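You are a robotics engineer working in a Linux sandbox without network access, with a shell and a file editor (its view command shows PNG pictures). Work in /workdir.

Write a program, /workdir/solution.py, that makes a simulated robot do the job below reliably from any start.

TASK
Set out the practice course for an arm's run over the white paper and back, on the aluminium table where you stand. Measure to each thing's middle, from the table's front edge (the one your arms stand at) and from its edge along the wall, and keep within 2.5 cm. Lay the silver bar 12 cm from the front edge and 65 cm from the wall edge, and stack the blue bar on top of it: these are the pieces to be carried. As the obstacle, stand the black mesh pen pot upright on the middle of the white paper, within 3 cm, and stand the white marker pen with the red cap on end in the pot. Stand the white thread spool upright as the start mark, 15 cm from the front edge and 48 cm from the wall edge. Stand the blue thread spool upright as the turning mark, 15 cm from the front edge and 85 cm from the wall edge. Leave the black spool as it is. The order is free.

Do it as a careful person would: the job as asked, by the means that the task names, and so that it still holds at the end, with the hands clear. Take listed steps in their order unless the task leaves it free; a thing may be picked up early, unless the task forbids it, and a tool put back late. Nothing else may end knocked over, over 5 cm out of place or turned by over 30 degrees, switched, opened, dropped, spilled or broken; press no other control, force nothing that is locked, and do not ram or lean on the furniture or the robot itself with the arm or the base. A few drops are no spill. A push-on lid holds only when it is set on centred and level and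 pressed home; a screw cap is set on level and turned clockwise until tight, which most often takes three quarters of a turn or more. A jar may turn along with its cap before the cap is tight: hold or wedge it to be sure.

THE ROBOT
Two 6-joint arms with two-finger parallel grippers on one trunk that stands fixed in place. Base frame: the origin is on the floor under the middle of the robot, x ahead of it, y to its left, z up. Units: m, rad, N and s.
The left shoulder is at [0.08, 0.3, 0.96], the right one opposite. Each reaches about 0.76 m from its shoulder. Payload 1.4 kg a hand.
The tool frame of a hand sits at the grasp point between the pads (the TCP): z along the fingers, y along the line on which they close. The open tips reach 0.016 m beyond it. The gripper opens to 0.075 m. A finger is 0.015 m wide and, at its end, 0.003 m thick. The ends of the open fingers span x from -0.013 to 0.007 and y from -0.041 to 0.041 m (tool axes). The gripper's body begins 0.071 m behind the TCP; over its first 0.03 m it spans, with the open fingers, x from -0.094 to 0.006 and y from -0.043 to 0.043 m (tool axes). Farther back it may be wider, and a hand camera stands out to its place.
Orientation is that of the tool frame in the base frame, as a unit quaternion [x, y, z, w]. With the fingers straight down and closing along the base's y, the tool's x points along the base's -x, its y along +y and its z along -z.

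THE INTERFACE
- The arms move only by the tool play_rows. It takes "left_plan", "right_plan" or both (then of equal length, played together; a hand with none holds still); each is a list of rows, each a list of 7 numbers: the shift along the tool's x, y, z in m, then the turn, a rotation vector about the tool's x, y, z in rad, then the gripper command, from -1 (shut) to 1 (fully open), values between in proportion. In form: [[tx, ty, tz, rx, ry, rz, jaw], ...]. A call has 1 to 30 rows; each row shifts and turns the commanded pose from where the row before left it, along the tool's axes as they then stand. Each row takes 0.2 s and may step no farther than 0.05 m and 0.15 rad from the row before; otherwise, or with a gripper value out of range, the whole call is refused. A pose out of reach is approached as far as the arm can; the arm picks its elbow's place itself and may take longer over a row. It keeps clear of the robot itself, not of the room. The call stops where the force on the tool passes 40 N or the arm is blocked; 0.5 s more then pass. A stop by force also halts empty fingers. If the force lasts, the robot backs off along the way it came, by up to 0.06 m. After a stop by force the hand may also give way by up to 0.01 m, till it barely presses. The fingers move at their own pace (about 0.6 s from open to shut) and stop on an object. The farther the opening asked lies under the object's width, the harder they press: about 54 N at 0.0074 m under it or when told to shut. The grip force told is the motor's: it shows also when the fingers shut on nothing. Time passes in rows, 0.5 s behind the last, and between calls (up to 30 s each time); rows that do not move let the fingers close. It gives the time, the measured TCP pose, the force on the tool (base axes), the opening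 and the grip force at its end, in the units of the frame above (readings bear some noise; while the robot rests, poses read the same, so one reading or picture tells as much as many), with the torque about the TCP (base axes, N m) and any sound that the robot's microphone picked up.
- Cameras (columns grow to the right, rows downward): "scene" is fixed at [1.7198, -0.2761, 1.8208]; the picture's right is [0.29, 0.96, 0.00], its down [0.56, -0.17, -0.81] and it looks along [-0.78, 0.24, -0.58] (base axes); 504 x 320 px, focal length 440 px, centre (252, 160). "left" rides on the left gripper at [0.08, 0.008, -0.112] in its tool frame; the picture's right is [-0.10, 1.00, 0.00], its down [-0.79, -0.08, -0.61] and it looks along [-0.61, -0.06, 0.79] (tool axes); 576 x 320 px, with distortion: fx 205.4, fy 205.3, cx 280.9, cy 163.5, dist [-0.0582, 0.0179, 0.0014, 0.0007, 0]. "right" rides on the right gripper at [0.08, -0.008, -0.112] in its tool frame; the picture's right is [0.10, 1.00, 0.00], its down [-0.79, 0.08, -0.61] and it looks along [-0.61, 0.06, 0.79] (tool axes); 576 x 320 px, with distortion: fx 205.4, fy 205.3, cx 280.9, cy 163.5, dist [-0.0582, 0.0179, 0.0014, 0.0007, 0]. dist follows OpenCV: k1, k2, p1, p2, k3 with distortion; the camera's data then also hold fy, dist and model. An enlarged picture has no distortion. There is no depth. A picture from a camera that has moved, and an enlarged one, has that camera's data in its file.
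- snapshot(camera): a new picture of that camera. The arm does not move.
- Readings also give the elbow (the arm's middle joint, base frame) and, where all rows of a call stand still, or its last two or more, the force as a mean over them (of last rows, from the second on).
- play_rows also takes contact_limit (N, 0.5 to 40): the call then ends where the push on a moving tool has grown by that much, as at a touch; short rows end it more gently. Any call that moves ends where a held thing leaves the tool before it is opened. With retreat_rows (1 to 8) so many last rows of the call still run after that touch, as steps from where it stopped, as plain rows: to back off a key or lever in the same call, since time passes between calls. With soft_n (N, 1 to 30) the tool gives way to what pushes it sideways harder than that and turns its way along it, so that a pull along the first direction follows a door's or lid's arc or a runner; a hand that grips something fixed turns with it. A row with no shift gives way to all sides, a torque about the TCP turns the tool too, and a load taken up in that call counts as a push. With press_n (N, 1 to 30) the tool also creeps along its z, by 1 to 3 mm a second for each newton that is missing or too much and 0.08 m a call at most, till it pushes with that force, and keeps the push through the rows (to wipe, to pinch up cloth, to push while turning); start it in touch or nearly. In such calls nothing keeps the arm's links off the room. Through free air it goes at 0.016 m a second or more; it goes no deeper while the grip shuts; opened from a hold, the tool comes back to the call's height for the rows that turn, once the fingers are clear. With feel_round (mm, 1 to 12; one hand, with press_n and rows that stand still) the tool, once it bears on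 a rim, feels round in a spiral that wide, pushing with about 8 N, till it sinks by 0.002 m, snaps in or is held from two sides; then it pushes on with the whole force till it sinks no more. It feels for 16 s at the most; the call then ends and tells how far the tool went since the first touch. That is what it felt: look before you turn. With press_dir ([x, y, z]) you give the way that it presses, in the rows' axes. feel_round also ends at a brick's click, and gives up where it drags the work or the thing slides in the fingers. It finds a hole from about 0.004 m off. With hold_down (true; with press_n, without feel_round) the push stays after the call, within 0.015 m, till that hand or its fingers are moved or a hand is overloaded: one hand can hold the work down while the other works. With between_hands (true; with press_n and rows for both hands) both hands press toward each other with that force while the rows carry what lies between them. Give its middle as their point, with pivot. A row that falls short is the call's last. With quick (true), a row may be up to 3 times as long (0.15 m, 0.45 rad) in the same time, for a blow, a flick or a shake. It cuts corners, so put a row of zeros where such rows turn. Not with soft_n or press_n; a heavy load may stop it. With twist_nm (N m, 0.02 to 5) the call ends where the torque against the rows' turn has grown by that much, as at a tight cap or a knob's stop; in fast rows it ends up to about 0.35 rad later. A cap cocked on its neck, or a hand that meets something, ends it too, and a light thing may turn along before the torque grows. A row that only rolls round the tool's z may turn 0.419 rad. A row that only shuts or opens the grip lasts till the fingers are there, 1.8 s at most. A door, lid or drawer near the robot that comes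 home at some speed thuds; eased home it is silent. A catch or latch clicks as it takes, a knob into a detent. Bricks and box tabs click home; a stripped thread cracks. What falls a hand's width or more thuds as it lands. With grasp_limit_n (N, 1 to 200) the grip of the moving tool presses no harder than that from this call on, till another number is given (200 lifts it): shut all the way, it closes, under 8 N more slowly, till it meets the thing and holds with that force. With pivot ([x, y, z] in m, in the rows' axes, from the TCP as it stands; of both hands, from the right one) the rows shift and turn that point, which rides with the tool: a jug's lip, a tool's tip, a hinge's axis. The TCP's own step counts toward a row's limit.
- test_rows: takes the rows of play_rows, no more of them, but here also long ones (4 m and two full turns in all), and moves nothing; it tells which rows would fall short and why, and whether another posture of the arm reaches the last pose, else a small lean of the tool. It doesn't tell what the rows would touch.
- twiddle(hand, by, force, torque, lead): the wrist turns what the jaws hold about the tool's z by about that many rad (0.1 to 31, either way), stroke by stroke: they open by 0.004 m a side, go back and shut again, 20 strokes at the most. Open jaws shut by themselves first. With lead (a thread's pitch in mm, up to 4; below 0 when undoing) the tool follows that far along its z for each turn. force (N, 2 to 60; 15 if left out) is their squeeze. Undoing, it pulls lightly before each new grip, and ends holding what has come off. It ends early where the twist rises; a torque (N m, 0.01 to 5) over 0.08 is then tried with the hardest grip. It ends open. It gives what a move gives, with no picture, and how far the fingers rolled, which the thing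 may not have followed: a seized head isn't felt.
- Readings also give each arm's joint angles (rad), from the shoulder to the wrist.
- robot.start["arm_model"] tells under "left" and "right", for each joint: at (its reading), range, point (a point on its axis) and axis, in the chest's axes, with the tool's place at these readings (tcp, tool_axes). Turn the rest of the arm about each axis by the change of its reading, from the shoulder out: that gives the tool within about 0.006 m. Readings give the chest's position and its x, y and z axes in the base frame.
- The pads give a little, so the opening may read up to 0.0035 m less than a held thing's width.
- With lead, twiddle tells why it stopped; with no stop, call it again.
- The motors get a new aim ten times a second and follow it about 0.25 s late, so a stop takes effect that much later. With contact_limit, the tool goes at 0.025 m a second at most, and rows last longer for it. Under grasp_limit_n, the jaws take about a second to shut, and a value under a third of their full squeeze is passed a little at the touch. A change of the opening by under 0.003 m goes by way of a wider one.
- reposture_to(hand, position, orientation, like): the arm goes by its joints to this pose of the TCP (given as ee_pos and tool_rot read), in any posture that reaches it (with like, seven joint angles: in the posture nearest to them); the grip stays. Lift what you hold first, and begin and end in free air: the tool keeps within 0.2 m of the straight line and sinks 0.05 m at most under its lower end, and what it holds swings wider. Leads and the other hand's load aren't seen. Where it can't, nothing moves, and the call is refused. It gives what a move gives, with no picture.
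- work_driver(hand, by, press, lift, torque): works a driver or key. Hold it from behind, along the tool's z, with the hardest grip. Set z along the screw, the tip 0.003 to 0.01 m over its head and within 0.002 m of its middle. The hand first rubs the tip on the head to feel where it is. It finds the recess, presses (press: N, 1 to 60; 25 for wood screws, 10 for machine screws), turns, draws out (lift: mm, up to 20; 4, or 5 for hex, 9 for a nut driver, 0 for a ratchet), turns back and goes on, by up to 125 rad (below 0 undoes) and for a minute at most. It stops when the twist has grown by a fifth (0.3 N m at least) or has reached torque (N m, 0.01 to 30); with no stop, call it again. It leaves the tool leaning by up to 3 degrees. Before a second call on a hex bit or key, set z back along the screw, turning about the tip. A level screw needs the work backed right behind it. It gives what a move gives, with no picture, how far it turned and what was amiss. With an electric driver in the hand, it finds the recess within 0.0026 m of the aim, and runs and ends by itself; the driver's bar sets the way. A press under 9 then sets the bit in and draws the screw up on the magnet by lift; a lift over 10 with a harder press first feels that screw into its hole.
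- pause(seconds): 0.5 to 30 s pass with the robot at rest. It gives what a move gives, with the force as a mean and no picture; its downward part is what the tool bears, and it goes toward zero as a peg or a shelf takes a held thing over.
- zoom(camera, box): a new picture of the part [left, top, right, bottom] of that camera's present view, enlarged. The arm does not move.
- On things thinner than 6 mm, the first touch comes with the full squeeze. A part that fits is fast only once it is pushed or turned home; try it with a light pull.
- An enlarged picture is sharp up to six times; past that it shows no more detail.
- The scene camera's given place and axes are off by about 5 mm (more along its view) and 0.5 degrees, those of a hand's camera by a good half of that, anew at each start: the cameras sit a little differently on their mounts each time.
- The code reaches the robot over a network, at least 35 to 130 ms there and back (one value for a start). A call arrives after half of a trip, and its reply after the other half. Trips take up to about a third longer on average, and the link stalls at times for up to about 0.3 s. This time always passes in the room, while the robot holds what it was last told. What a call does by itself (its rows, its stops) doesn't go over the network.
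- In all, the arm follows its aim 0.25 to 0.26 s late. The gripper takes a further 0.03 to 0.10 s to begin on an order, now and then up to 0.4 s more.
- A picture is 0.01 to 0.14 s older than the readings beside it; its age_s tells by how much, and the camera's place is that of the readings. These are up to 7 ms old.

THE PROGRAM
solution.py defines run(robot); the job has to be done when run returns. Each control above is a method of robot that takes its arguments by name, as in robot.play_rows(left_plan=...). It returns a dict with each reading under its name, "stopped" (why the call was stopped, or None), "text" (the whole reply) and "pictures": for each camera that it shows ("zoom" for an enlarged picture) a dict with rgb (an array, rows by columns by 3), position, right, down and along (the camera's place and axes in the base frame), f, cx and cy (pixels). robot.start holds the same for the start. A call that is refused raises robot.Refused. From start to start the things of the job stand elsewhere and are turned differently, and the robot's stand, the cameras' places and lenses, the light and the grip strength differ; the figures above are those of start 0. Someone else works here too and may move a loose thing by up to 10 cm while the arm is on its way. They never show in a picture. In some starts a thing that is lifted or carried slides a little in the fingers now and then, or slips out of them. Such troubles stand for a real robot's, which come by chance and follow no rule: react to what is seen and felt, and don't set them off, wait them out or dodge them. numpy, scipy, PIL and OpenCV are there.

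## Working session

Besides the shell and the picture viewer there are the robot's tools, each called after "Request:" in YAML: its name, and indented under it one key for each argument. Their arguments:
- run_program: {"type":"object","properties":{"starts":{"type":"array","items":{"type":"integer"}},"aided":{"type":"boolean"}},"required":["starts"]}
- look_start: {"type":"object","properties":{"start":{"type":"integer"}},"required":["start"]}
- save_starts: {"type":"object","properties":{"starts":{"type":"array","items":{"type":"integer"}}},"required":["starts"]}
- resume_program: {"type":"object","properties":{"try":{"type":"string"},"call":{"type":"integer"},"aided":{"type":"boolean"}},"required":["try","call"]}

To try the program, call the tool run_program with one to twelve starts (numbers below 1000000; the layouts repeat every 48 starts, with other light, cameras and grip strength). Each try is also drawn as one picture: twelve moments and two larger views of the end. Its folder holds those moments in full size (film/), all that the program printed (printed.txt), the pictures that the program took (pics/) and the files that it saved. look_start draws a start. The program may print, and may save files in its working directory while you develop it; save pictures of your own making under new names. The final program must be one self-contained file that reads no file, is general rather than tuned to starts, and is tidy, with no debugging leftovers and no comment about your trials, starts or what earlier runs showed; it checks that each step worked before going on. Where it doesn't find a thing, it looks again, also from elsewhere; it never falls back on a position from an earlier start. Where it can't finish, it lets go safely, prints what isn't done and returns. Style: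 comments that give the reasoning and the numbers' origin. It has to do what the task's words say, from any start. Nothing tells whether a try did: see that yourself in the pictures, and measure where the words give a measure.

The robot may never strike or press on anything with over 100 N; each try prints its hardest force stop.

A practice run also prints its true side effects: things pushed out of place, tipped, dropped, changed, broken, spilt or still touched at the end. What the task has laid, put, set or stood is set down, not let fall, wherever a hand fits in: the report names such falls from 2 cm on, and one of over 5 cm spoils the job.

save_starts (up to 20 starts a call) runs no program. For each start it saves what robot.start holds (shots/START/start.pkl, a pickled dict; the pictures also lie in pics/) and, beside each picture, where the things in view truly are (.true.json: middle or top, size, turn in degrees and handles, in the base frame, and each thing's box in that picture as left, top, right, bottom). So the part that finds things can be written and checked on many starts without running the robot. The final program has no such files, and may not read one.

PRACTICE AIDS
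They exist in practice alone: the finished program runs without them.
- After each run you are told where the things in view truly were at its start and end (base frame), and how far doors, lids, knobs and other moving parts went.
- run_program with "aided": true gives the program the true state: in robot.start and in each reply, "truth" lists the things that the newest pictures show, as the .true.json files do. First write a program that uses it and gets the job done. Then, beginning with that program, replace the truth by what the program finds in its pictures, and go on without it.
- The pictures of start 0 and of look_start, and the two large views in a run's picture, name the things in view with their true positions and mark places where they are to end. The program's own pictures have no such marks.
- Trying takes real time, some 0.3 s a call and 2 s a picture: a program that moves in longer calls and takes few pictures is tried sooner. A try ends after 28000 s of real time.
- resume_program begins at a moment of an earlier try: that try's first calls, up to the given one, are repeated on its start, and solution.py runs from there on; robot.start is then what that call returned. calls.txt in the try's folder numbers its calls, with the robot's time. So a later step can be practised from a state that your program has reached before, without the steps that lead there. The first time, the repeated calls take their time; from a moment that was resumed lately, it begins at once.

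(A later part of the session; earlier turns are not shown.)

```bash
cd /workdir; cat src/p1_model.py
```

```text
"""Set out the practice course on the aluminium table.

The scene camera maps the table and the things on it.  A few pictures from the hand cameras
then tie that map to the arms, whose readings are some degrees off.  From there on the program
loops: look, choose a move that brings the course nearer to done, carry it out, look again.

Units are m, rad, N and s, in the robot's base frame.
"""
from collections import Counter
from contextlib import suppress
from dataclasses import dataclass, replace
from itertools import islice

import cv2
import numpy as np
from scipy.optimize import least_squares
from scipy.sparse.csgraph import dijkstra
from scipy.spatial.transform import Rotation

DEG = np.pi / 180
UP = np.array([0.0, 0.0, 1.0])

# ---------------------------------------------------------------------------- the workplace

TABLE_Z = 0.85            # height of the table top
TABLE_WIDTH = 1.196       # from the wall edge to the free edge, where the monitor's desk begins

# The task's measures: (from the front edge, from the wall edge).
MARKS = {"silver bar": (0.12, 0.65), "white spool": (0.15, 0.48), "blue spool": (0.15, 0.85)}

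# The bar feeder is bolted to the table.  Boxes round its channel and its chute, as
# (from the front edge: least, most; from the wall edge: least, most; height).
FEEDER = [(0.38, 1.0, 0.25, 0.345, 0.11), (0.47, 1.0, 0.0, 0.27, 0.32)]


# ---------------------------------------------------------------------------- geometry

def turn(axis, angle):
    """Rotation matrices about base axis 0, 1 or 2, for an angle or an array of angles."""
    angle = np.asarray(angle, float)
    i, j = (axis + 1) % 3, (axis + 2) % 3
    matrix = np.zeros(angle.shape + (3, 3))
    matrix[..., axis, axis] = 1
    matrix[..., i, i] = matrix[..., j, j] = np.cos(angle)
    matrix[..., j, i] = np.sin(angle)
    matrix[..., i, j] = -np.sin(angle)
    return matrix


def rotation(vector):
    return Rotation.from_rotvec(vector).as_matrix()


def wrap(angle, period=2 * np.pi):
    return (angle + period / 2) % period - period / 2


def unit(vectors):
    return vectors / (np.linalg.norm(vectors, axis=-1, keepdims=True) + 1e-12)


def apart(points, others):
    """Distances as seen from above."""
    return np.linalg.norm((points - others)[..., :2], axis=-1)


def heading(yaw):
    return np.stack([np.cos(yaw), np.sin(yaw), np.zeros_like(yaw)], -1)


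def grid(*axes):
    """All combinations of the given values, one to a row."""
    return np.stack(np.meshgrid(*axes, indexing="ij"), -1).reshape(-1, len(axes))


def lathe(*profile, count=32):
    """Corners of a round solid about z, from (radius, z) pairs."""
    circle = heading(np.linspace(0, 2 * np.pi, count, endpoint=False))
    return np.vstack([radius * circle + z * UP for radius, z in profile])


def cuboid(*size):
    return grid(*[(-length / 2, length / 2) for length in size])


@dataclass(frozen=True)
class Table:
    """The corner where the front edge meets the wall edge, and the way the table runs back."""
    corner: np.ndarray
    yaw: float

    def point(self, front, wall, height=0.0):
        front, wall, height = (np.asarray(v, float)[..., None] for v in (front, wall, height))
        return (self.corner + front * heading(self.yaw) + wall * heading(self.yaw - np.pi / 2)
                + height * UP)

    def measure(self, points):
        """(from the front edge, from the wall edge, height) of points."""
        return (points - self.corner) @ turn(2, self.yaw) * [1, -1, 1]


def feeder_corners(table):
    return [table.point(*grid(box[:2], box[2:4], (0, box[4])).T) for box in FEEDER]


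# ---------------------------------------------------------------------------- the things

STANDING, LYING = 0.0, np.pi / 2


@dataclass(frozen=True)
class Shape:
    """A thing's measures, about its middle, with z along its length (towards top or cap).

    parts are convex pieces as (colour cue, corners, number of outline points to look at);
    the first part is the one by which the thing is spotted.  rests are the ways in which it
    can come to rest on the table, the usual one first.  period is the turn after which it
    looks the same again.
    """
    radius: float
    length: float
    parts: tuple
    rests: tuple
    period: float = 2 * np.pi


def spool(radius, cue, rests=(STANDING, LYING)):
    """90 mm high: thread with a rounded foot and a shoulder, and a red core that stands out."""
    core = lathe((0.0125, 0.037), (0.0138, 0.042), (0.013, 0.045))
    thread = lathe((radius - 0.002, -0.042), (radius, -0.038), (radius - 0.0003, 0.031),
                   (0.016, 0.0385))
    return Shape(radius, 0.09, (("red", core, 20), (cue, thread, 44)), rests)


# All measures are taken from enlarged pictures.  The bars have 2 mm chamfers and a cross hole.
BAR = np.vstack([cuboid(*(np.array([0.021, 0.021, 0.101]) + 0.004 * axis)) for axis in np.eye(3)])
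BAR_TOP = grid([-0.0125], (-0.0108, 0.0108), (-0.051, 0.051))
BAR_HOLE = lathe((0.005, 0.0), count=16)[:, ::-1] + [-0.0125, 0, 0.014]
SHAPES = {
    "paper": Shape(0.177, 0.0, (("paper", cuboid(0.216, 0.279, 0.0), 80),), (STANDING,), np.pi),
    "black spool": spool(0.0355, "dark", (STANDING,)),
    "blue spool": spool(0.0225, "navy"),
    "blue bar": Shape(0.0125, 0.105, (("blue", BAR, 48),), (LYING,), np.pi),
    "marker": Shape(0.009, 0.135, (
        ("red", lathe((0.0092, 0.021), (0.0092, 0.0626), (0.0079, 0.0675)), 24),
        ("red", lathe((0.0083, -0.0675), (0.0083, -0.06)), 10),
        ("any", lathe((0.0084, -0.06), (0.0084, 0.021)), 28)), (LYING,)),
    "white spool": spool(0.0285, "any"),
    "pot": Shape(0.04, 0.098, (
        ("dark", lathe((0.04, -0.049), (0.04, -0.0405)), 36),
        ("dark", lathe((0.0405, 0.0425), (0.0405, 0.049)), 36)), (STANDING, LYING)),
    # Bare metal mirrors the room, so its faces have no colour of their own; only its hole has.
    "silver bar": Shape(0.0125, 0.105, (("dark", BAR_HOLE, 12), ("any", BAR_TOP, 36),
                                        ("any", BAR, 40)), (LYING,)),
}


@dataclass(frozen=True, eq=False)
class Thing:
    """Where a thing is.  Its length leans by lean from upright towards yaw."""
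    name: str
    centre: np.ndarray
    yaw: float
    lean: float

    @property
    def shape(self):
        return SHAPES[self.name]

    @property
    def lying(self):
        return self.lean == LYING

    @property
    def axes(self):
        return turn(2, self.yaw) @ turn(1, self.lean)

    def parts(self):
        return [(cue, corners @ self.axes.T + self.centre, count)
                for cue, corners, count in self.shape.parts]

    def corners(self):
        return np.vstack([corners for _, corners, _ in self.parts()])

    def shifted(self, x, y, yaw=0.0, z=0.0):
        return replace(self, centre=self.centre + [x, y, z], yaw=self.yaw + yaw)

    def away(self, other):
        return apart(self.centre, other.centre)

    def distance(self, points):
        """How far points are outside the thing; below 0 inside.  The pot is an open tube."""
        x, y, z = np.moveaxis((points - self.centre) @ self.axes, -1, 0)
        across = np.maximum(abs(x), abs(y)) if "bar" in self.name else np.hypot(x, y)
        across = across - self.shape.radius
        if self.name == "pot":
            across = abs(across + 0.001) - 0.0015
        along = abs(z) - self.shape.length / 2
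        return np.hypot(across.clip(0), along.clip(0)) + np.maximum(across, along).clip(None, 0)


def on_top(thing):
    """Whether the thing is a bar that lies on the other one."""
    return "bar" in thing.name and thing.centre[2] > TABLE_Z + 2 * thing.shape.radius


def in_pot(thing):
    return thing.name == "marker" and not thing.lying


def rides(thing):
    """Whether the thing is on or in another."""
    return on_top(thing) or in_pot(thing)


def bears(other, thing):
    """Whether the other thing is a bar that lies under the thing's middle."""
    return "bar" in other.name and other.distance(thing.centre - 2 * thing.shape.radius * UP) < 0


def resting(name, place, yaw, lean):
    """The thing at rest on the table at place (x, y)."""
    shape = SHAPES[name]
    height = shape.radius if lean == LYING else shape.length / 2
    return Thing(name, np.array([place[0], place[1], TABLE_Z + height]), yaw, lean)


# ---------------------------------------------------------------------------- the arms

# Links as robot.start["arm_model"] gives them: a turntable, three joints with parallel axes,
# then a wrist whose two axes meet at WRIST (tool axes, from the TCP).
SHOULDER_OUT, SHOULDER_Z = 0.02, 0.96
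UPPER_ARM, FOREARM, WRIST_LINK = 0.264, 0.2522, 0.074
ELBOW_STRAIGHT = 0.2403   # the elbow's reading with the arm stretched
WRIST = np.array([-0.044, 0.0, -0.1663])
FINGERS_DOWN = np.diag([-1.0, 1.0, -1.0])
JOINTS = [0, 1, 3, 4, 5, 6]   # the readings list a seventh joint that this arm lacks
OPENING = 0.075


def tool_axes(poses):
    """Tool axes of poses (x, y, z, yaw, tilt): the fingers lean by tilt from down towards yaw.

    The line on which they close is always level, so that they square up whatever they grip.
    """
    return turn(2, poses[..., 3]) @ turn(1, -poses[..., 4]) @ FINGERS_DOWN


class Arm:
    """Kinematics of one arm, and its errors.

    A joint's true angle is its reading plus its offset, and the whole arm is off by shift.
    """

    def __init__(self, side, model):
        self.side = side
        self.sign = 1 if side == "left" else -1     # the arms are mirror images
        self.foot = np.array([*model["point"][0][:2], 0.0])
        self.limits = np.array(model["range"])[JOINTS]
        self.offsets = np.zeros(6)
        self.shift = np.zeros(3)
        self.mount = np.zeros(6)    # the hand camera's turn and shift on its mount, tool axes

    def links(self, angles):
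        """Places of the shoulder, the elbow, the forearm's end and the wrist."""
        outward = heading(-self.sign * angles[..., 0])
        pitch = np.cumsum(angles[..., 1:4], -1) - [0, ELBOW_STRAIGHT, 0]
        places = [self.foot + SHOULDER_OUT * outward + SHOULDER_Z * UP]
        for i, length in enumerate((UPPER_ARM, FOREARM, WRIST_LINK)):
            lean = pitch[..., i, None]
            places.append(places[-1] + length * (np.sin(lean) * outward + np.cos(lean) * UP))
        return places

    def forward(self, angles):
        """TCP and tool axes for joint angles."""
        axes = (turn(2, -self.sign * angles[..., 0]) @ turn(1, angles[..., 1:4].sum(-1) - np.pi)
                @ turn(0, self.sign * (angles[..., 4] - np.pi / 2))
                @ turn(2, self.sign * angles[..., 5]) @ FINGERS_DOWN)
        return self.links(angles)[-1] - axes @ WRIST, axes

    def inverse(self, tcp, axes):
        """Joint angles for tool poses, and the slack left in the tightest joint (below 0: none)."""
        wrist = tcp + axes @ WRIST - self.foot
        bearing = np.arctan2(wrist[..., 1], wrist[..., 0])
        local = turn(2, -bearing) @ axes @ FINGERS_DOWN
        pitch = np.arctan2(local[..., 0, 2], local[..., 2, 2]) + np.pi
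        out = np.hypot(wrist[..., 0], wrist[..., 1]) - SHOULDER_OUT - WRIST_LINK * np.sin(pitch)
        high = wrist[..., 2] - SHOULDER_Z - WRIST_LINK * np.cos(pitch)
        cosine = (out ** 2 + high ** 2 - UPPER_ARM ** 2 - FOREARM ** 2) / (2 * UPPER_ARM * FOREARM)
        bend = np.arccos(np.clip(cosine, -1, 1))
        shoulder = np.arctan2(out, high) - np.arctan2(FOREARM * np.sin(bend),
                                                      UPPER_ARM + FOREARM * np.cos(bend))
        angles = np.stack([
            -self.sign * bearing, shoulder, bend + ELBOW_STRAIGHT,
            wrap(pitch - shoulder - bend - ELBOW_STRAIGHT),
            np.pi / 2 - self.sign * np.arcsin(np.clip(local[..., 1, 2], -1, 1)),
            self.sign * np.arctan2(local[..., 1, 0], local[..., 1, 1])], -1)
        reading = angles - self.offsets
        slack = np.minimum(reading - self.limits[:, 0], self.limits[:, 1] - reading).min(-1)
        # An elbow within 0.2 rad of straight adds under 3 mm of reach and follows poorly.  A wrist
        # bent far sideways brings two axes into line, and makes a stretched arm sway.
        sideways = abs(angles[..., 4] - np.pi / 2)
        elbow = np.minimum(bend, bend - self.offsets[2]) - 0.2 - (sideways - 0.4).clip(0)
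        return angles, np.min([slack, elbow, 1.15 - sideways], 0)

    def slack(self, poses):
        return self.inverse(poses[..., :3] - self.shift, tool_axes(poses))[1]

    def bearing(self, points):
        return np.arctan2(points[..., 1] - self.foot[1], points[..., 0] - self.foot[0])

    def out_to(self, points):
        return apart(points, self.foot)

    def swung(self, poses, height):
        """Poses raised by a turn of the shoulder alone.

        Friction makes the big joints start late.  On a straight way up or down the wrist would
        get ahead of them and scrub the load over the table; on this way there is only a delay.
        """
        bearing = self.bearing(poses[..., :3] + tool_axes(poses) @ WRIST)
        angle = height / (((poses[..., :3] - self.foot) * heading(bearing)).sum(-1) - SHOULDER_OUT)
        ahead = angle * (SHOULDER_Z - poses[..., 2] - height / 2)
        return poses + np.stack(np.broadcast_arrays(ahead * np.cos(bearing), ahead * np.sin(bearing), height,
                                                    0, angle * np.cos(poses[..., 3] - bearing)), -1)

    def read(self, reply):
        """TCP and tool axes as the motors tell them."""
        return (np.array(reply[self.side + "_ee_pos"]),
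                Rotation.from_quat(reply[self.side + "_tool_rot"]).as_matrix())

    def true(self, tcp, axes):
        """Where the tool truly is when it reads as given."""
        tcp, axes = self.forward(self.inverse(tcp, axes)[0] + self.offsets)
        return tcp + self.shift, axes

    def command(self, tcp, axes):
        """What the tool must read to be truly as given."""
        return self.forward(self.inverse(tcp - self.shift, axes)[0] - self.offsets)
```

```bash
cd /workdir; cat dev/spy.py; cat dev/t43.py; cat dev/exp_pot5.py
```

```text
# ======== development only: logs every call
import pickle as _pk, time as _tm, traceback as _tb
np.set_printoptions(precision=3,suppress=True,linewidth=200)
_run=run; _W={}; _LOG=[]
def _wrap(cls,name,after=None,before=None):
    f=getattr(cls,name)
    def g(self,*a,**k):
        if before: before(self,*a,**k)
        t0=_tm.process_time(); o=f(self,*a,**k)
        if after: after(self,o,_tm.process_time()-t0,*a,**k)
        return o
    setattr(cls,name,g)
def _fmt(w,t): return f"{t.name[:7]}({w.table.measure(t.centre)[0]:.3f},{w.table.measure(t.centre)[1]:.3f}"+(f",{np.degrees(wrap(t.yaw)):.0f}" if t.lean else '')+(f",lean{np.degrees(t.lean):.0f}" if t.lean not in t.shape.rests[:1] else '')+(',top' if 'bar' in t.name and on_top(t) else '')+')'
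_N=[0]
def _call(w,o,dt,tool,**k):
    _N[0]+=1; _W['w']=w
    _LOG.append((_N[0],tool,k,{a:b for a,b in o.items() if a!='pictures'},{c:{a:b for a,b in p.items() if a!='rgb'} for c,p in o.get('pictures',{}).items()}))
def _go(w,o,dt,arm,goal,pace,**k):
    e=w.pose(arm)-goal; R=turn(2,goal[3])
    print(f"  #{_N[0]} {arm.side[0]} go {goal[:3]} y{np.degrees(goal[3]):.0f} t{np.degrees(goal[4]):.0f} err(ahead,side,up){(1000*e[:3]@R).round(1)} {np.degrees(e[3:]).round(1)} F{np.array(w.readings[arm.side+'_ft_force']).round(1)} w{1000*w.width(arm):.1f} g{w.readings[arm.side+'_grasp_force']:.0f}",(o or '')[:70],'CL' if k else '')
def _fing(w,o,dt,arm,*op): print(f"  #{_N[0]} {arm.side[0]} fingers {op[-1]:.3f} -> w{1000*w.width(arm):.1f} grip {w.readings[arm.side+'_grasp_force']} z{w.pose(arm)[2]:.4f} F{np.array(w.readings[arm.side+'_ft_force']).round(1)}")
def _map(w,o,dt,*a,**k): print(f"#{_N[0]} MAP {dt:.0f}s",' '.join(_fmt(w,t) for t in w.things.values()),'MISSING' if len(w.things)<8 else '')
def _mv(p,m,dt,*a):
    w=_W['w']
    if m: print(f"#{_N[0]} MOVE {dt:.0f}s {m.arm.side} {_fmt(w,m.thing)} -> {_fmt(w,m.target)} tilt {np.degrees(m.grasp[4]):.0f}/{np.degrees(m.place[4]):.0f} way {len(m.way)} h{100*(m.way[:,2].max()-m.grasp[2]):.0f}")
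def _aim(w,o,dt,m): print(f"  #{_N[0]} aim corr {(1000*(o-m.grasp)[:3]).round(1)} {np.degrees((o-m.grasp)[3]):.1f}")
_K=[0]
def _view(w,v,dt,*a):
    _K[0]+=1; n=f"v{_N[0]:03d}_{a[0].side if a else 'scene'}"
    cv2.imwrite(n+'.jpg',v.rgb[...,::-1].clip(0,255).astype(np.uint8),[1,96])
    _LOG.append((_N[0],'view',n,dict(place=v.place,axes=v.axes,given=v.given,focal=v.focal,middle=v.middle,distortion=v.distortion,blind=np.packbits(v.blind),things={k:(t.name,t.centre,t.yaw,t.lean) for k,t in w.things.items()},table=w.table and (w.table.corner,w.table.yaw),arms={r.side:(r.offsets,r.shift,r.mount) for r in w.arms}),None))
_wrap(Worker,'call',_call); _wrap(Worker,'go',_go); _wrap(Worker,'set_fingers',_fing); _wrap(Worker,'survey',_map); _wrap(Worker,'get_bearings',_map)
_wrap(Planner,'next_move',_mv); _wrap(Worker,'aim',_aim); _wrap(Worker,'scene_view',_view); _wrap(Worker,'hand_view',_view)
_TN={'silver bar':'raw aluminium bar','blue bar':'finished anodised bar','pot':'pen pot','marker':'marker pen','white spool':'part-used thread spool','blue spool':'part-used thread spool'}
def _peek(w,m,tag):
    if 'truth' not in w.readings: return
    v=w.hand_view(m.arm); tr=w.readings.get('truth'); 
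    tr=tr if isinstance(tr,list) else sum([x if isinstance(x,list) else [x] for x in tr.values()],[])
    c=[t for t in tr if isinstance(t,dict) and t.get('name')==_TN[m.thing.name]]
    p=w.pose(m.arm); A=turn(2,p[3])
    if not c: print(f"  #{_N[0]} PEEK {tag} none",str(tr)[:0]); return
    t=min(c,key=lambda t:np.linalg.norm(np.array(t['centre'])-p[:3]))
    exp=tool_axes(p)@((m.thing.centre-m.grasp[:3])@tool_axes(m.grasp))
    print(f"  #{_N[0]} PEEK {tag} off(ahead,side,up) {(1000*(np.array(t['centre'])-p[:3]-exp)@A).round(1)}",{k:v for k,v in t.items() if k not in('name','centre','box','size')})
_wrap(Worker,'take_hold',lambda w,o,dt,m,g:_peek(w,m,'gripped'))
_wrap(Worker,'lower',lambda w,o,dt,a,*p:print(f"  #{_N[0]} LOWERED {1000*o:.1f}"),before=lambda w,a,*p:_peek(w,_W['m'],'above'))
_wrap(Worker,'let_go',before=lambda w,a,op:_peek(w,_W['m'],'lowered'))
_wrap(Worker,'carry_out',before=lambda w,m:_W.update(m=m))
def run(robot):
    import builtins,functools
    f=open('dbg.txt','w'); real=builtins.print
    def pr(*a,**k):
        real(*a,file=f,flush=True)
        if not str(a[0]).lstrip().startswith('#'): real(*a)
    globals()['print']=pr
    try: _run(robot)
    except Exception: pr(_tb.format_exc())
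    finally: _pk.dump(_LOG,open('log.pkl','wb'))
"""real pot set-downs: displacement after release in the tool's frame"""
exec(open('/workdir/dev/rl.py').read())
import re
R=re.compile(r'\s*#(\d+) (\w) go \[\s*(\S+)\s+(\S+)\s+(\S+?)\s*\] y(\S+) t(\S+) err\(ahead,side,up\)\[\s*(\S+)\s+(\S+)\s+(\S+?)\s*\]')
for run in sorted(sum([glob.glob('runs/%s_*'%a) for a in sys.argv[1:]],[])):
    try: L=pickle.load(open(run+'/log.pkl','rb'))
    except Exception: continue
    P={};Q={}
    for x in L:
        if x[1] in('zoom','snapshot'):
            for t in x[3].get('truth',[]):
                n=tname(t)
                if n=='paper': P[x[0]]=np.array(t['centre'])*1000
                if n=='pot': Q[x[0]]=np.r_[np.array(t['centre'])*1000,t.get('tilt',0)]
    if not P: continue
    at=lambda D,n:D[min([k for k in D if k>=n],default=max(D))]
    lines=open(run+'/dbg.txt').read().split('\n'); name=''
    for i,l in enumerate(lines):
        if ' MOVE ' in l: name=l.split(' ',4)[4].split('(')[0].strip()
        if name=='pot' and 'LOWERED' in l and 'PEEK lowered' in lines[i+1]:
            n=int(re.match(r'\s*#(\d+)',lines[i+1])[1]); m=R.match(lines[i-1]); w=re.search(r' w(\S+)',lines[i-1])[1]
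            yaw=float(m[6])*DEG; A=turn(2,yaw); hand=np.array([float(m[k]) for k in(3,4,5)])*1000+A@[float(m[k]) for k in(8,9,10)]
            q0,p0=at(Q,n),at(P,n); q1,p1=at(Q,n+1),at(P,n+1)
            if np.linalg.norm((q0[:3]-p0)[:2])>80: continue
            f=lambda v:'(%3d,%3d)'%tuple((v[:3]@A)[:2].round())
            errs=[R.match(x) for x in lines[i+2:i+9]]; errs=' '.join('%s/%s/%s'%tuple('%d'%float(e[k]) for k in(8,9,10)) for e in errs if e)
            foot=np.array([60,300*(1 if m[2]=='l' else -1)]); asd=np.degrees(yaw-np.arctan2(hand[1]-foot[1],hand[0]-foot[0]))
            print(run[5:8],run[-3:].lstrip('rt'),m[2],f"y{m[6]:>3} a{asd:3.0f} t{m[7]} w{w} pot@{f(q0[:3]-hand)}z{q0[2]+49-hand[2]:3.0f} tilt{q0[3]:2.0f} move{f(q1-q0)}t{q1[3]:.0f} paper{f(p1-p0)}",'KICK' if np.linalg.norm((q1-q0)[:2])>11 else '    ',errs)

# ======== experiment: pot cycles, watching the paper
def _st(w,arm=None):
    T={t['name']:t for t in w.robot.snapshot(camera=arm.side if arm else 'scene')['truth']}
    if arm and not {'pen pot','sheet of paper'}<=set(T): return _st(w)
    p=T.get('pen pot',{}); q=T['sheet of paper']; c=np.array(q['corners']); e=c[1]-c[0]+c[2]-c[3]
    return np.array(p.get('centre',[0,0,0])),p.get('tilt',90),np.array(q['centre']),wrap(np.arctan2(e[1],e[0]),np.pi/2)
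def _job(self,names):
    for _ in range(6):
        move=self.planner.next_move(names)
        if not move: break
        s0=_st(self)
        try: self.carry_out(move)
        except Hitch as h: print('#hitch',h)
        self.withdraw(move.arm); s1=_st(self); print('#JOB',move.thing.name,'paper',(1000*(s1[2]-s0[2])[:2]).round()); self.survey()
def _cycles(self,n):
    P=self.planner; s=_st(self); bias=(self.things['pot'].centre-s[0])*[1,1,0]; move=None; home=s[2].copy(); g=np.random.default_rng(int(1e5*abs(bias[0])))
    if s[1]>20 or np.linalg.norm(bias)>.015: print('#skip'); return
    f=lambda v:'(%d,%d)'%tuple((1000*v@R)[:2].round())
    for k in range(n):
        pot=self.things['pot']=resting('pot',s[0]+bias,0.,STANDING)
        try:
            if move is None:
                ms=list(P.moves(pot,[pot],P.others('pot')))
                if not ms: print('#out of reach'); return
                move=ms[0]; arm=move.arm; self.openings[arm]=opening_for(pot); off=move.grasp-np.r_[pot.centre,0,0]; R=turn(2,move.grasp[3])
                self.travel(arm,backed(move.grasp)); self.reach(arm,backed(move.grasp,.4*BACK),CARRY,within=.004)
            grasp=np.r_[pot.centre,0,0]+off
            self.reach(arm,grasp,CREEP,within=.004)
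            self.set_fingers(arm,0.)
            self.reach(arm,arm.swung(grasp,LIFT),CARRY,within=.007)
            lean=(0,0,4)[k%3]*DEG
            place=grasp+np.r_[0,0,.04*np.sin(lean)-.09*(1-np.cos(lean)),0,lean]-np.r_[.09*np.sin(lean)*heading(grasp[3]),0,0]
            d=(s[2]-s[0])*[1,1,0]
            if np.linalg.norm(d)>.015 and arm.slack(place+np.r_[d,0,0])>.03: place=place+np.r_[d,0,0]
            above=arm.swung(place,LIFT); self.reach(arm,above,CARRY,within=.003)
            s1=_st(self,arm); log=[]; go=self.go
            def spy(a,goal,*x,**kw):
                z=self.pose(a)[2]; o=go(a,goal,*x,**kw); log.append('%d'%round(1000*(z-self.pose(a)[2]))+'s'*bool(o)); return o
            self.go=spy; low=self.lower(arm,above,place); del self.go
            err=self.pose(arm)-place; s2=s3=_st(self,arm); note=''
            if k%4==3:
                d=(home-s2[2])*[1,1,0]
                if np.linalg.norm(d)<.02: d=.04*heading(grasp[3]+g.uniform(1.7,4.6))
                h=self.pose(arm); goal=h+np.r_[d,0,0]
                if arm.slack(goal)>0.02:
                    press=g.choice([.005,.015])
                    self.go(arm,arm.swung(h,-press),CREEP); self.go(arm,self.pose(arm)+np.r_[d,0,0],CREEP); self.go(arm,arm.swung(self.pose(arm),press),CREEP)
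                    s3=_st(self,arm); note=f" SLIDE p{1000*press:.0f} ask{f(d)} hand{f((self.pose(arm)-h)[:3])}z{1000*(self.pose(arm)-h)[2]:.0f} pot{f(s3[0]-s2[0])}t{s3[1]} paper{f(s3[2]-s2[2])} turn{np.degrees(s3[3]-s2[3]):.0f}"
        except Hitch as h: print('#hitch',h); self.let_go(arm,.034); self.withdraw(arm); return
        h0=self.pose(arm); steps=self.width(arm)+0.0035*np.array([1,1,1,1,2,2,3,3,4,4]); self.set_fingers(arm,*steps); self.set_fingers(arm,.034)
        s4=_st(self,arm); ev=np.linalg.norm((s4[0]-s3[0])[:2])>.012 or s4[1]>5
        print(f"#CYC {k} {arm.side[0]}{np.degrees(grasp[4]):.0f} lean{lean/DEG:.0f} lift{f(s1[2]-s[2])} low{1000*low:.0f} [{','.join(log)}] err{f(err[:3])}{np.degrees(err[4]):.0f} h{1000*(s2[0][2]-.899):.0f} t{s2[1]} press{f(s2[2]-s1[2])} rel{f(s4[2]-s3[2])} pot{f(s4[0]-s3[0])} sink{1000*(self.pose(arm)-h0)[2]:.0f}"+note)
        s=s4
        if ev:
            self.let_go(arm,.034); self.withdraw(arm); move=None; s=_st(self)
            if s[1]>20: print('toppled'); return
    if move: self.let_go(arm,.034); self.withdraw(arm)
def _work(self):
    self.get_bearings(); self.planner=Planner(self.arms,self.table,self.things)
    _job(self,['silver bar','pot'])
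    _cycles(self,16)
Worker.work=_work; _W['m']=None
_peek=lambda *a:None
```

```bash
cd /workdir; python3 dev/t43.py 023 024 025 026 2>&1 | cut -c1-200
```

```text
023 103 l y-18 a -4 t52 w7.4 pot@( -2,-38)z 10 tilt 4 move( -5,  2)t0 paper( -7,  2)      0/0/0 4/0/-3 -3/0/8 -1/0/1 -2/-1/0
023 104 r y 49 a 12 t73 w4.8 pot@(  8,-42)z -5 tilt 5 move(  2,  1)t0 paper( -1,  2)      0/0/-9 0/0/4 1/0/-4 -1/-1/20 -2/-1/-6
023 108 l y-14 a -4 t52 w7.6 pot@( -3,-38)z 11 tilt 1 move(  1,  0)t0 paper(  0,  0)      1/0/0 3/-1/-2 -5/0/10 0/0/1 0/0/-1
023 109 r y 19 a-12 t75 w2.0 pot@(  8, 36)z -8 tilt 1 move( -1, -1)t0 paper(  0,  0)      0/0/-3 2/-1/-6 -3/2/11 -1/1/3 1/0/1
023 109 l y-18 a -4 t47 w6.0 pot@( -2,-39)z 13 tilt 4 move( -4, -3)t0 paper( -9, -3)      0/-1/1 4/0/-5 -3/0/10 -1/0/-1 1/0/1
023 111 r y 50 a 12 t84 w3.5 pot@( 17,-28)z-10 tilt15 move( 12,  5)t0 paper(  0,  0) KICK 0/0/7 0/0/-1 1/0/-12 0/0/-7 -3/-1/16
023 111 l y-13 a -3 t57 w7.6 pot@( -4,-36)z  7 tilt 2 move( 18,-10)t0 paper(-22, 27) KICK 0/0/1 1/-1/-1 -3/0/9 0/0/5 -1/0/1
023 111 l y  5 a 12 t57 w7.2 pot@( -4,-37)z  5 tilt 2 move( 16,  6)t0 paper(-14, -4) KICK 0/0/-6 0/0/-6 0/0/-1 2/0/4 -4/0/7
023 111 l y-11 a  4 t52 w7.0 pot@( -2, 33)z 12 tilt 3 move( -2, -1)t0 paper( -1, -1)      -2/0/-10 -1/0/-4 4/0/5 -4/-2/8 0/0/1
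023 112 r y 19 a-12 t73 w3.9 pot@(  5, 37)z -4 tilt 5 move(  3,  1)t0 paper(  0,  0)      0/0/-8 0/0/4 1/-1/-8 0/0/0 -5/4/15
023 113 r y 47 a 13 t79 w4.5 pot@( 12,-34)z -3 tilt12 move( 14,-10)t0 paper( -1, -1) KICK 0/0/-9 0/0/0 1/2/-2 -2/-3/20 0/-1/-4
023 113 l y-16 a -3 t62 w6.7 pot@( -1,-39)z  1 tilt 3 move(  0,  1)t0 paper( -1,  0)      0/0/5 0/0/4 0/0/4 1/-1/-21 0/-1/-4
023 113 l y-18 a -4 t62 w6.1 pot@(  3,-38)z  3 tilt 4 move(  2,  0)t0 paper( -1,  0)      1/0/-3 1/0/-9 0/0/-1 -3/0/12 0/0/3
023 113 l y-32 a-11 t56 w7.4 pot@( -5, 32)z  9 tilt 1 move(  1, -1)t0 paper(  1, -1)      0/0/-6 0/1/2 1/-2/-5 -2/3/12 0/0/0
023 115 l y-13 a -3 t67 w1.9 pot@(  7,-41)z-12 tilt 2 move( -1,  0)t0 paper(  2,  0)      -1/0/-12 0/0/0 3/-1/9 -1/0/1 -2/0/2
023 115 l y-19 a  3 t46 w5.2 pot@(  2, 33)z 10 tilt 6 move(  3, -1)t0 paper(  1, -1)      0/0/-2 2/1/-6 -3/-2/10 0/0/1 -1/1/0
023 116 r y 14 a-12 t78 w2.5 pot@( 17, 37)z -4 tilt14 move( 12,  1)t0 paper(  0, -2) KICK 0/0/-20 0/0/1 0/-1/5 0/1/-3 -3/-2/-2
023 117 r y 31 a  3 t66 w5.8 pot@(  1, 34)z  0 tilt 2 move( -2,  5)t0 paper( -5,-14)      0/0/-3 1/0/-8 0/0/0 0/1/15 -1/-1/-5
023 96 r y 47 a 12 t82 w6.8 pot@( 10,-36)z  4 tilt17 move( -4, -2)t0 paper(-10,  7)      0/0/-10 0/0/1 1/2/0 -1/-3/7 -1/0/7
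023 98 l y-17 a -4 t72 w5.7 pot@(  2,-39)z -0 tilt 3 move(  0,  0)t0 paper(  0,  1)      0/0/-17 0/0/0 1/0/7 -3/0/11 0/1/-1
025 192 r y 47 a 13 t80 w6.2 pot@(  8,-35)z -0 tilt13 move(  4,  1)t0 paper( -3,  2)      0/-1/-24 0/0/2 1/1/5 -3/-3/16 0/0/0
025 193 r y 45 a 12 t60 w5.5 pot@(  5,-37)z  1 tilt 4 move(  3,  1)t0 paper( -1,  2)      0/0/-21 1/0/9 0/0/-1 0/1/-1 1/-3/6
025 195 l y-18 a -4 t70 w7.1 pot@(  2,-38)z  3 tilt 7 move(  5,  2)t0 paper(  1,  1)      0/0/-11 0/0/-2 2/0/7 -3/0/7 -1/0/1
025 197 r y 27 a -3 t56 w5.6 pot@(  3,-37)z  3 tilt 6 move(-12,  1)t0 paper( -7,  2) KICK -1/-1/-14 1/0/1 0/-2/1 2/2/4 -5/-4/2
025 198 r y 19 a-12 t73 w5.8 pot@(  6, 36)z -1 tilt 5 move(  1, -3)t0 paper( -1, -4)      1/0/-19 0/-1/2 1/-1/8 -1/0/3 0/2/-1
025 201 r y 49 a 12 t70 w3.1 pot@( 11,-39)z -8 tilt 8 move( 16,  1)t0 paper(  3,  0) KICK 0/0/-21 0/0/5 0/0/6 0/0/5 4/2/-7
025 201 l y-18 a  3 t55 w6.4 pot@(  2, 34)z  9 tilt 5 move( -3, -1)t0 paper( -5, -1)      0/0/-16 1/1/4 2/1/3 -3/-2/7 -1/-1/1
025 202 r y 17 a  3 t71 w5.3 pot@(  5, 39)z -1 tilt 4 move(  0,  2)t0 paper(  1,  1)      3/0/-1 3/1/10 -2/0/1 5/-2/1
025 202 r y 24 a  4 t66 w5.3 pot@(  6, 40)z -0 tilt 6 move(  1, -2)t0 paper(  0, -1)      -1/0/-16 0/0/0 2/0/7 -3/0/0 0/0/8
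025 203 l y-18 a -4 t73 w6.4 pot@(  0,-37)z -1 tilt 4 move( -1,  2)t0 paper( -2,  3)      0/0/-6 0/0/0 1/-1/1 -3/1/8 -1/1/0
025 210 l y-18 a  4 t61 w5.8 pot@(  1, 38)z  3 tilt 5 move(  1, -2)t0 paper( -2, -2)      -1/0/-12 0/0/-1 1/0/7 -4/-3/9 0/1/1
025 214 r y 34 a  3 t71 w2.1 pot@(  6, 34)z -9 tilt 5 move(  6,  1)t0 paper(  0,  1)      0/0/-20 0/0/3 1/0/4 1/0/2 -4/-4/4
025 217 r y 42 a 12 t55 w5.7 pot@(  1,-38)z  4 tilt 5 move(  0,  1)t0 paper( -2,  2)      0/0/-17 0/0/0 2/0/4 1/-2/2 -4/-4/0
025 221 r y 15 a-12 t65 w5.2 pot@(  7, 37)z -2 tilt 5 move( 70,-23)t0 paper( -6,  2) KICK 2/1/-16 0/0/5 0/0/4 1/0/-1 0/1/2
025 221 l y-37 a-12 t75 w6.1 pot@(  8, 35)z  3 tilt11 move(  3, -3)t0 paper( -3, -2)      0/0/-13 0/0/0 2/0/7 -3/1/4 -1/0/-1
026 196 r y 27 a  4 t60 w5.2 pot@(  9, 37)z  1 tilt 7 move(  2, 62)t0 paper(  3, 17) KICK 0/1/-20 0/0/2 2/1/5 1/-1/3 -7/-4/3
026 196 l y-40 a-11 t54 w6.3 pot@(  4, 34)z  7 tilt 5 move(  0,  0)t0 paper( -2, -1)      0/0/-11 0/0/-1 2/-1/6 0/3/2 -3/3/4
026 199 l y-18 a -3 t54 w6.7 pot@( -1,-37)z  9 tilt 5 move( -3,  1)t0 paper( -6,  0)      2/0/-17 1/0/-4 1/-1/6 -3/0/10 0/1/1
026 200 r y 49 a 12 t71 w2.2 pot@(  6,-41)z -5 tilt 3 move(  2,  1)t0 paper( -1,  3)      0/0/-17 0/1/3 1/1/5 2/-2/2 -2/-4/0
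026 204 l y-13 a -4 t55 w6.6 pot@(  2,-39)z  9 tilt 6 move( -1,  2)t0 paper( -4,  2)      0/0/-13 0/0/4 2/-1/1 -3/0/9 -1/1/3
026 205 r y 18 a-13 t71 w4.0 pot@(  6, 40)z -5 tilt 6 move(  4,  0)t0 paper(  0,  0)      0/0/-12 1/0/2 1/-1/0 1/1/3 -4/-3/0
026 207 r y 49 a 12 t88 w4.6 pot@( 16,-35)z -3 tilt17 move( 13,  0)t0 paper( -1,  1) KICK 0/-1/-8 0/0/0 1/2/1 -2/-2/9 -1/0/8
026 208 r y 49 a 12 t73 w1.8 pot@( 10,-39)z-10 tilt 6 move( 37,-54)t90 paper( -2, -1) KICK 0/0/-17 0/0/4 1/2/5 4/-1/1
026 213 r y 30 a  3 t65 w2.5 pot@(  7, 36)z -6 tilt 4 move(  0, -1)t0 paper( -3, -1)      0/0/-21 0/0/3 1/1/5 1/0/1 -4/-3/-1
026 215 r y 11 a-12 t56 w5.1 pot@(  2, 38)z  3 tilt 9 move(  5,  0)t0 paper(-17, -7)      -1/0/-18 0/0/0 1/0/6 0/2/3 -6/-4/0
026 215 l y-26 a -3 t60 w6.0 pot@(  1,-39)z  2 tilt 4 move(  2,  1)t0 paper( -1,  0)      0/0/-20 0/0/3 1/0/3 -3/0/10 1/2/1
026 216 r y 47 a 13 t78 w4.3 pot@( 10,-37)z -2 tilt12 move( -8,  0)t0 paper(-13,  2)      0/0/-21 0/0/4 0/0/4 -2/-3/20 0/0/-6
026 218 l y  3 a 13 t60 w4.8 pot@(  6,-38)z -0 tilt 5 move( -1,  1)t0 paper( -3,  2)      0/0/-16 0/0/0 0/1/8 -3/1/7 -1/0/2
```

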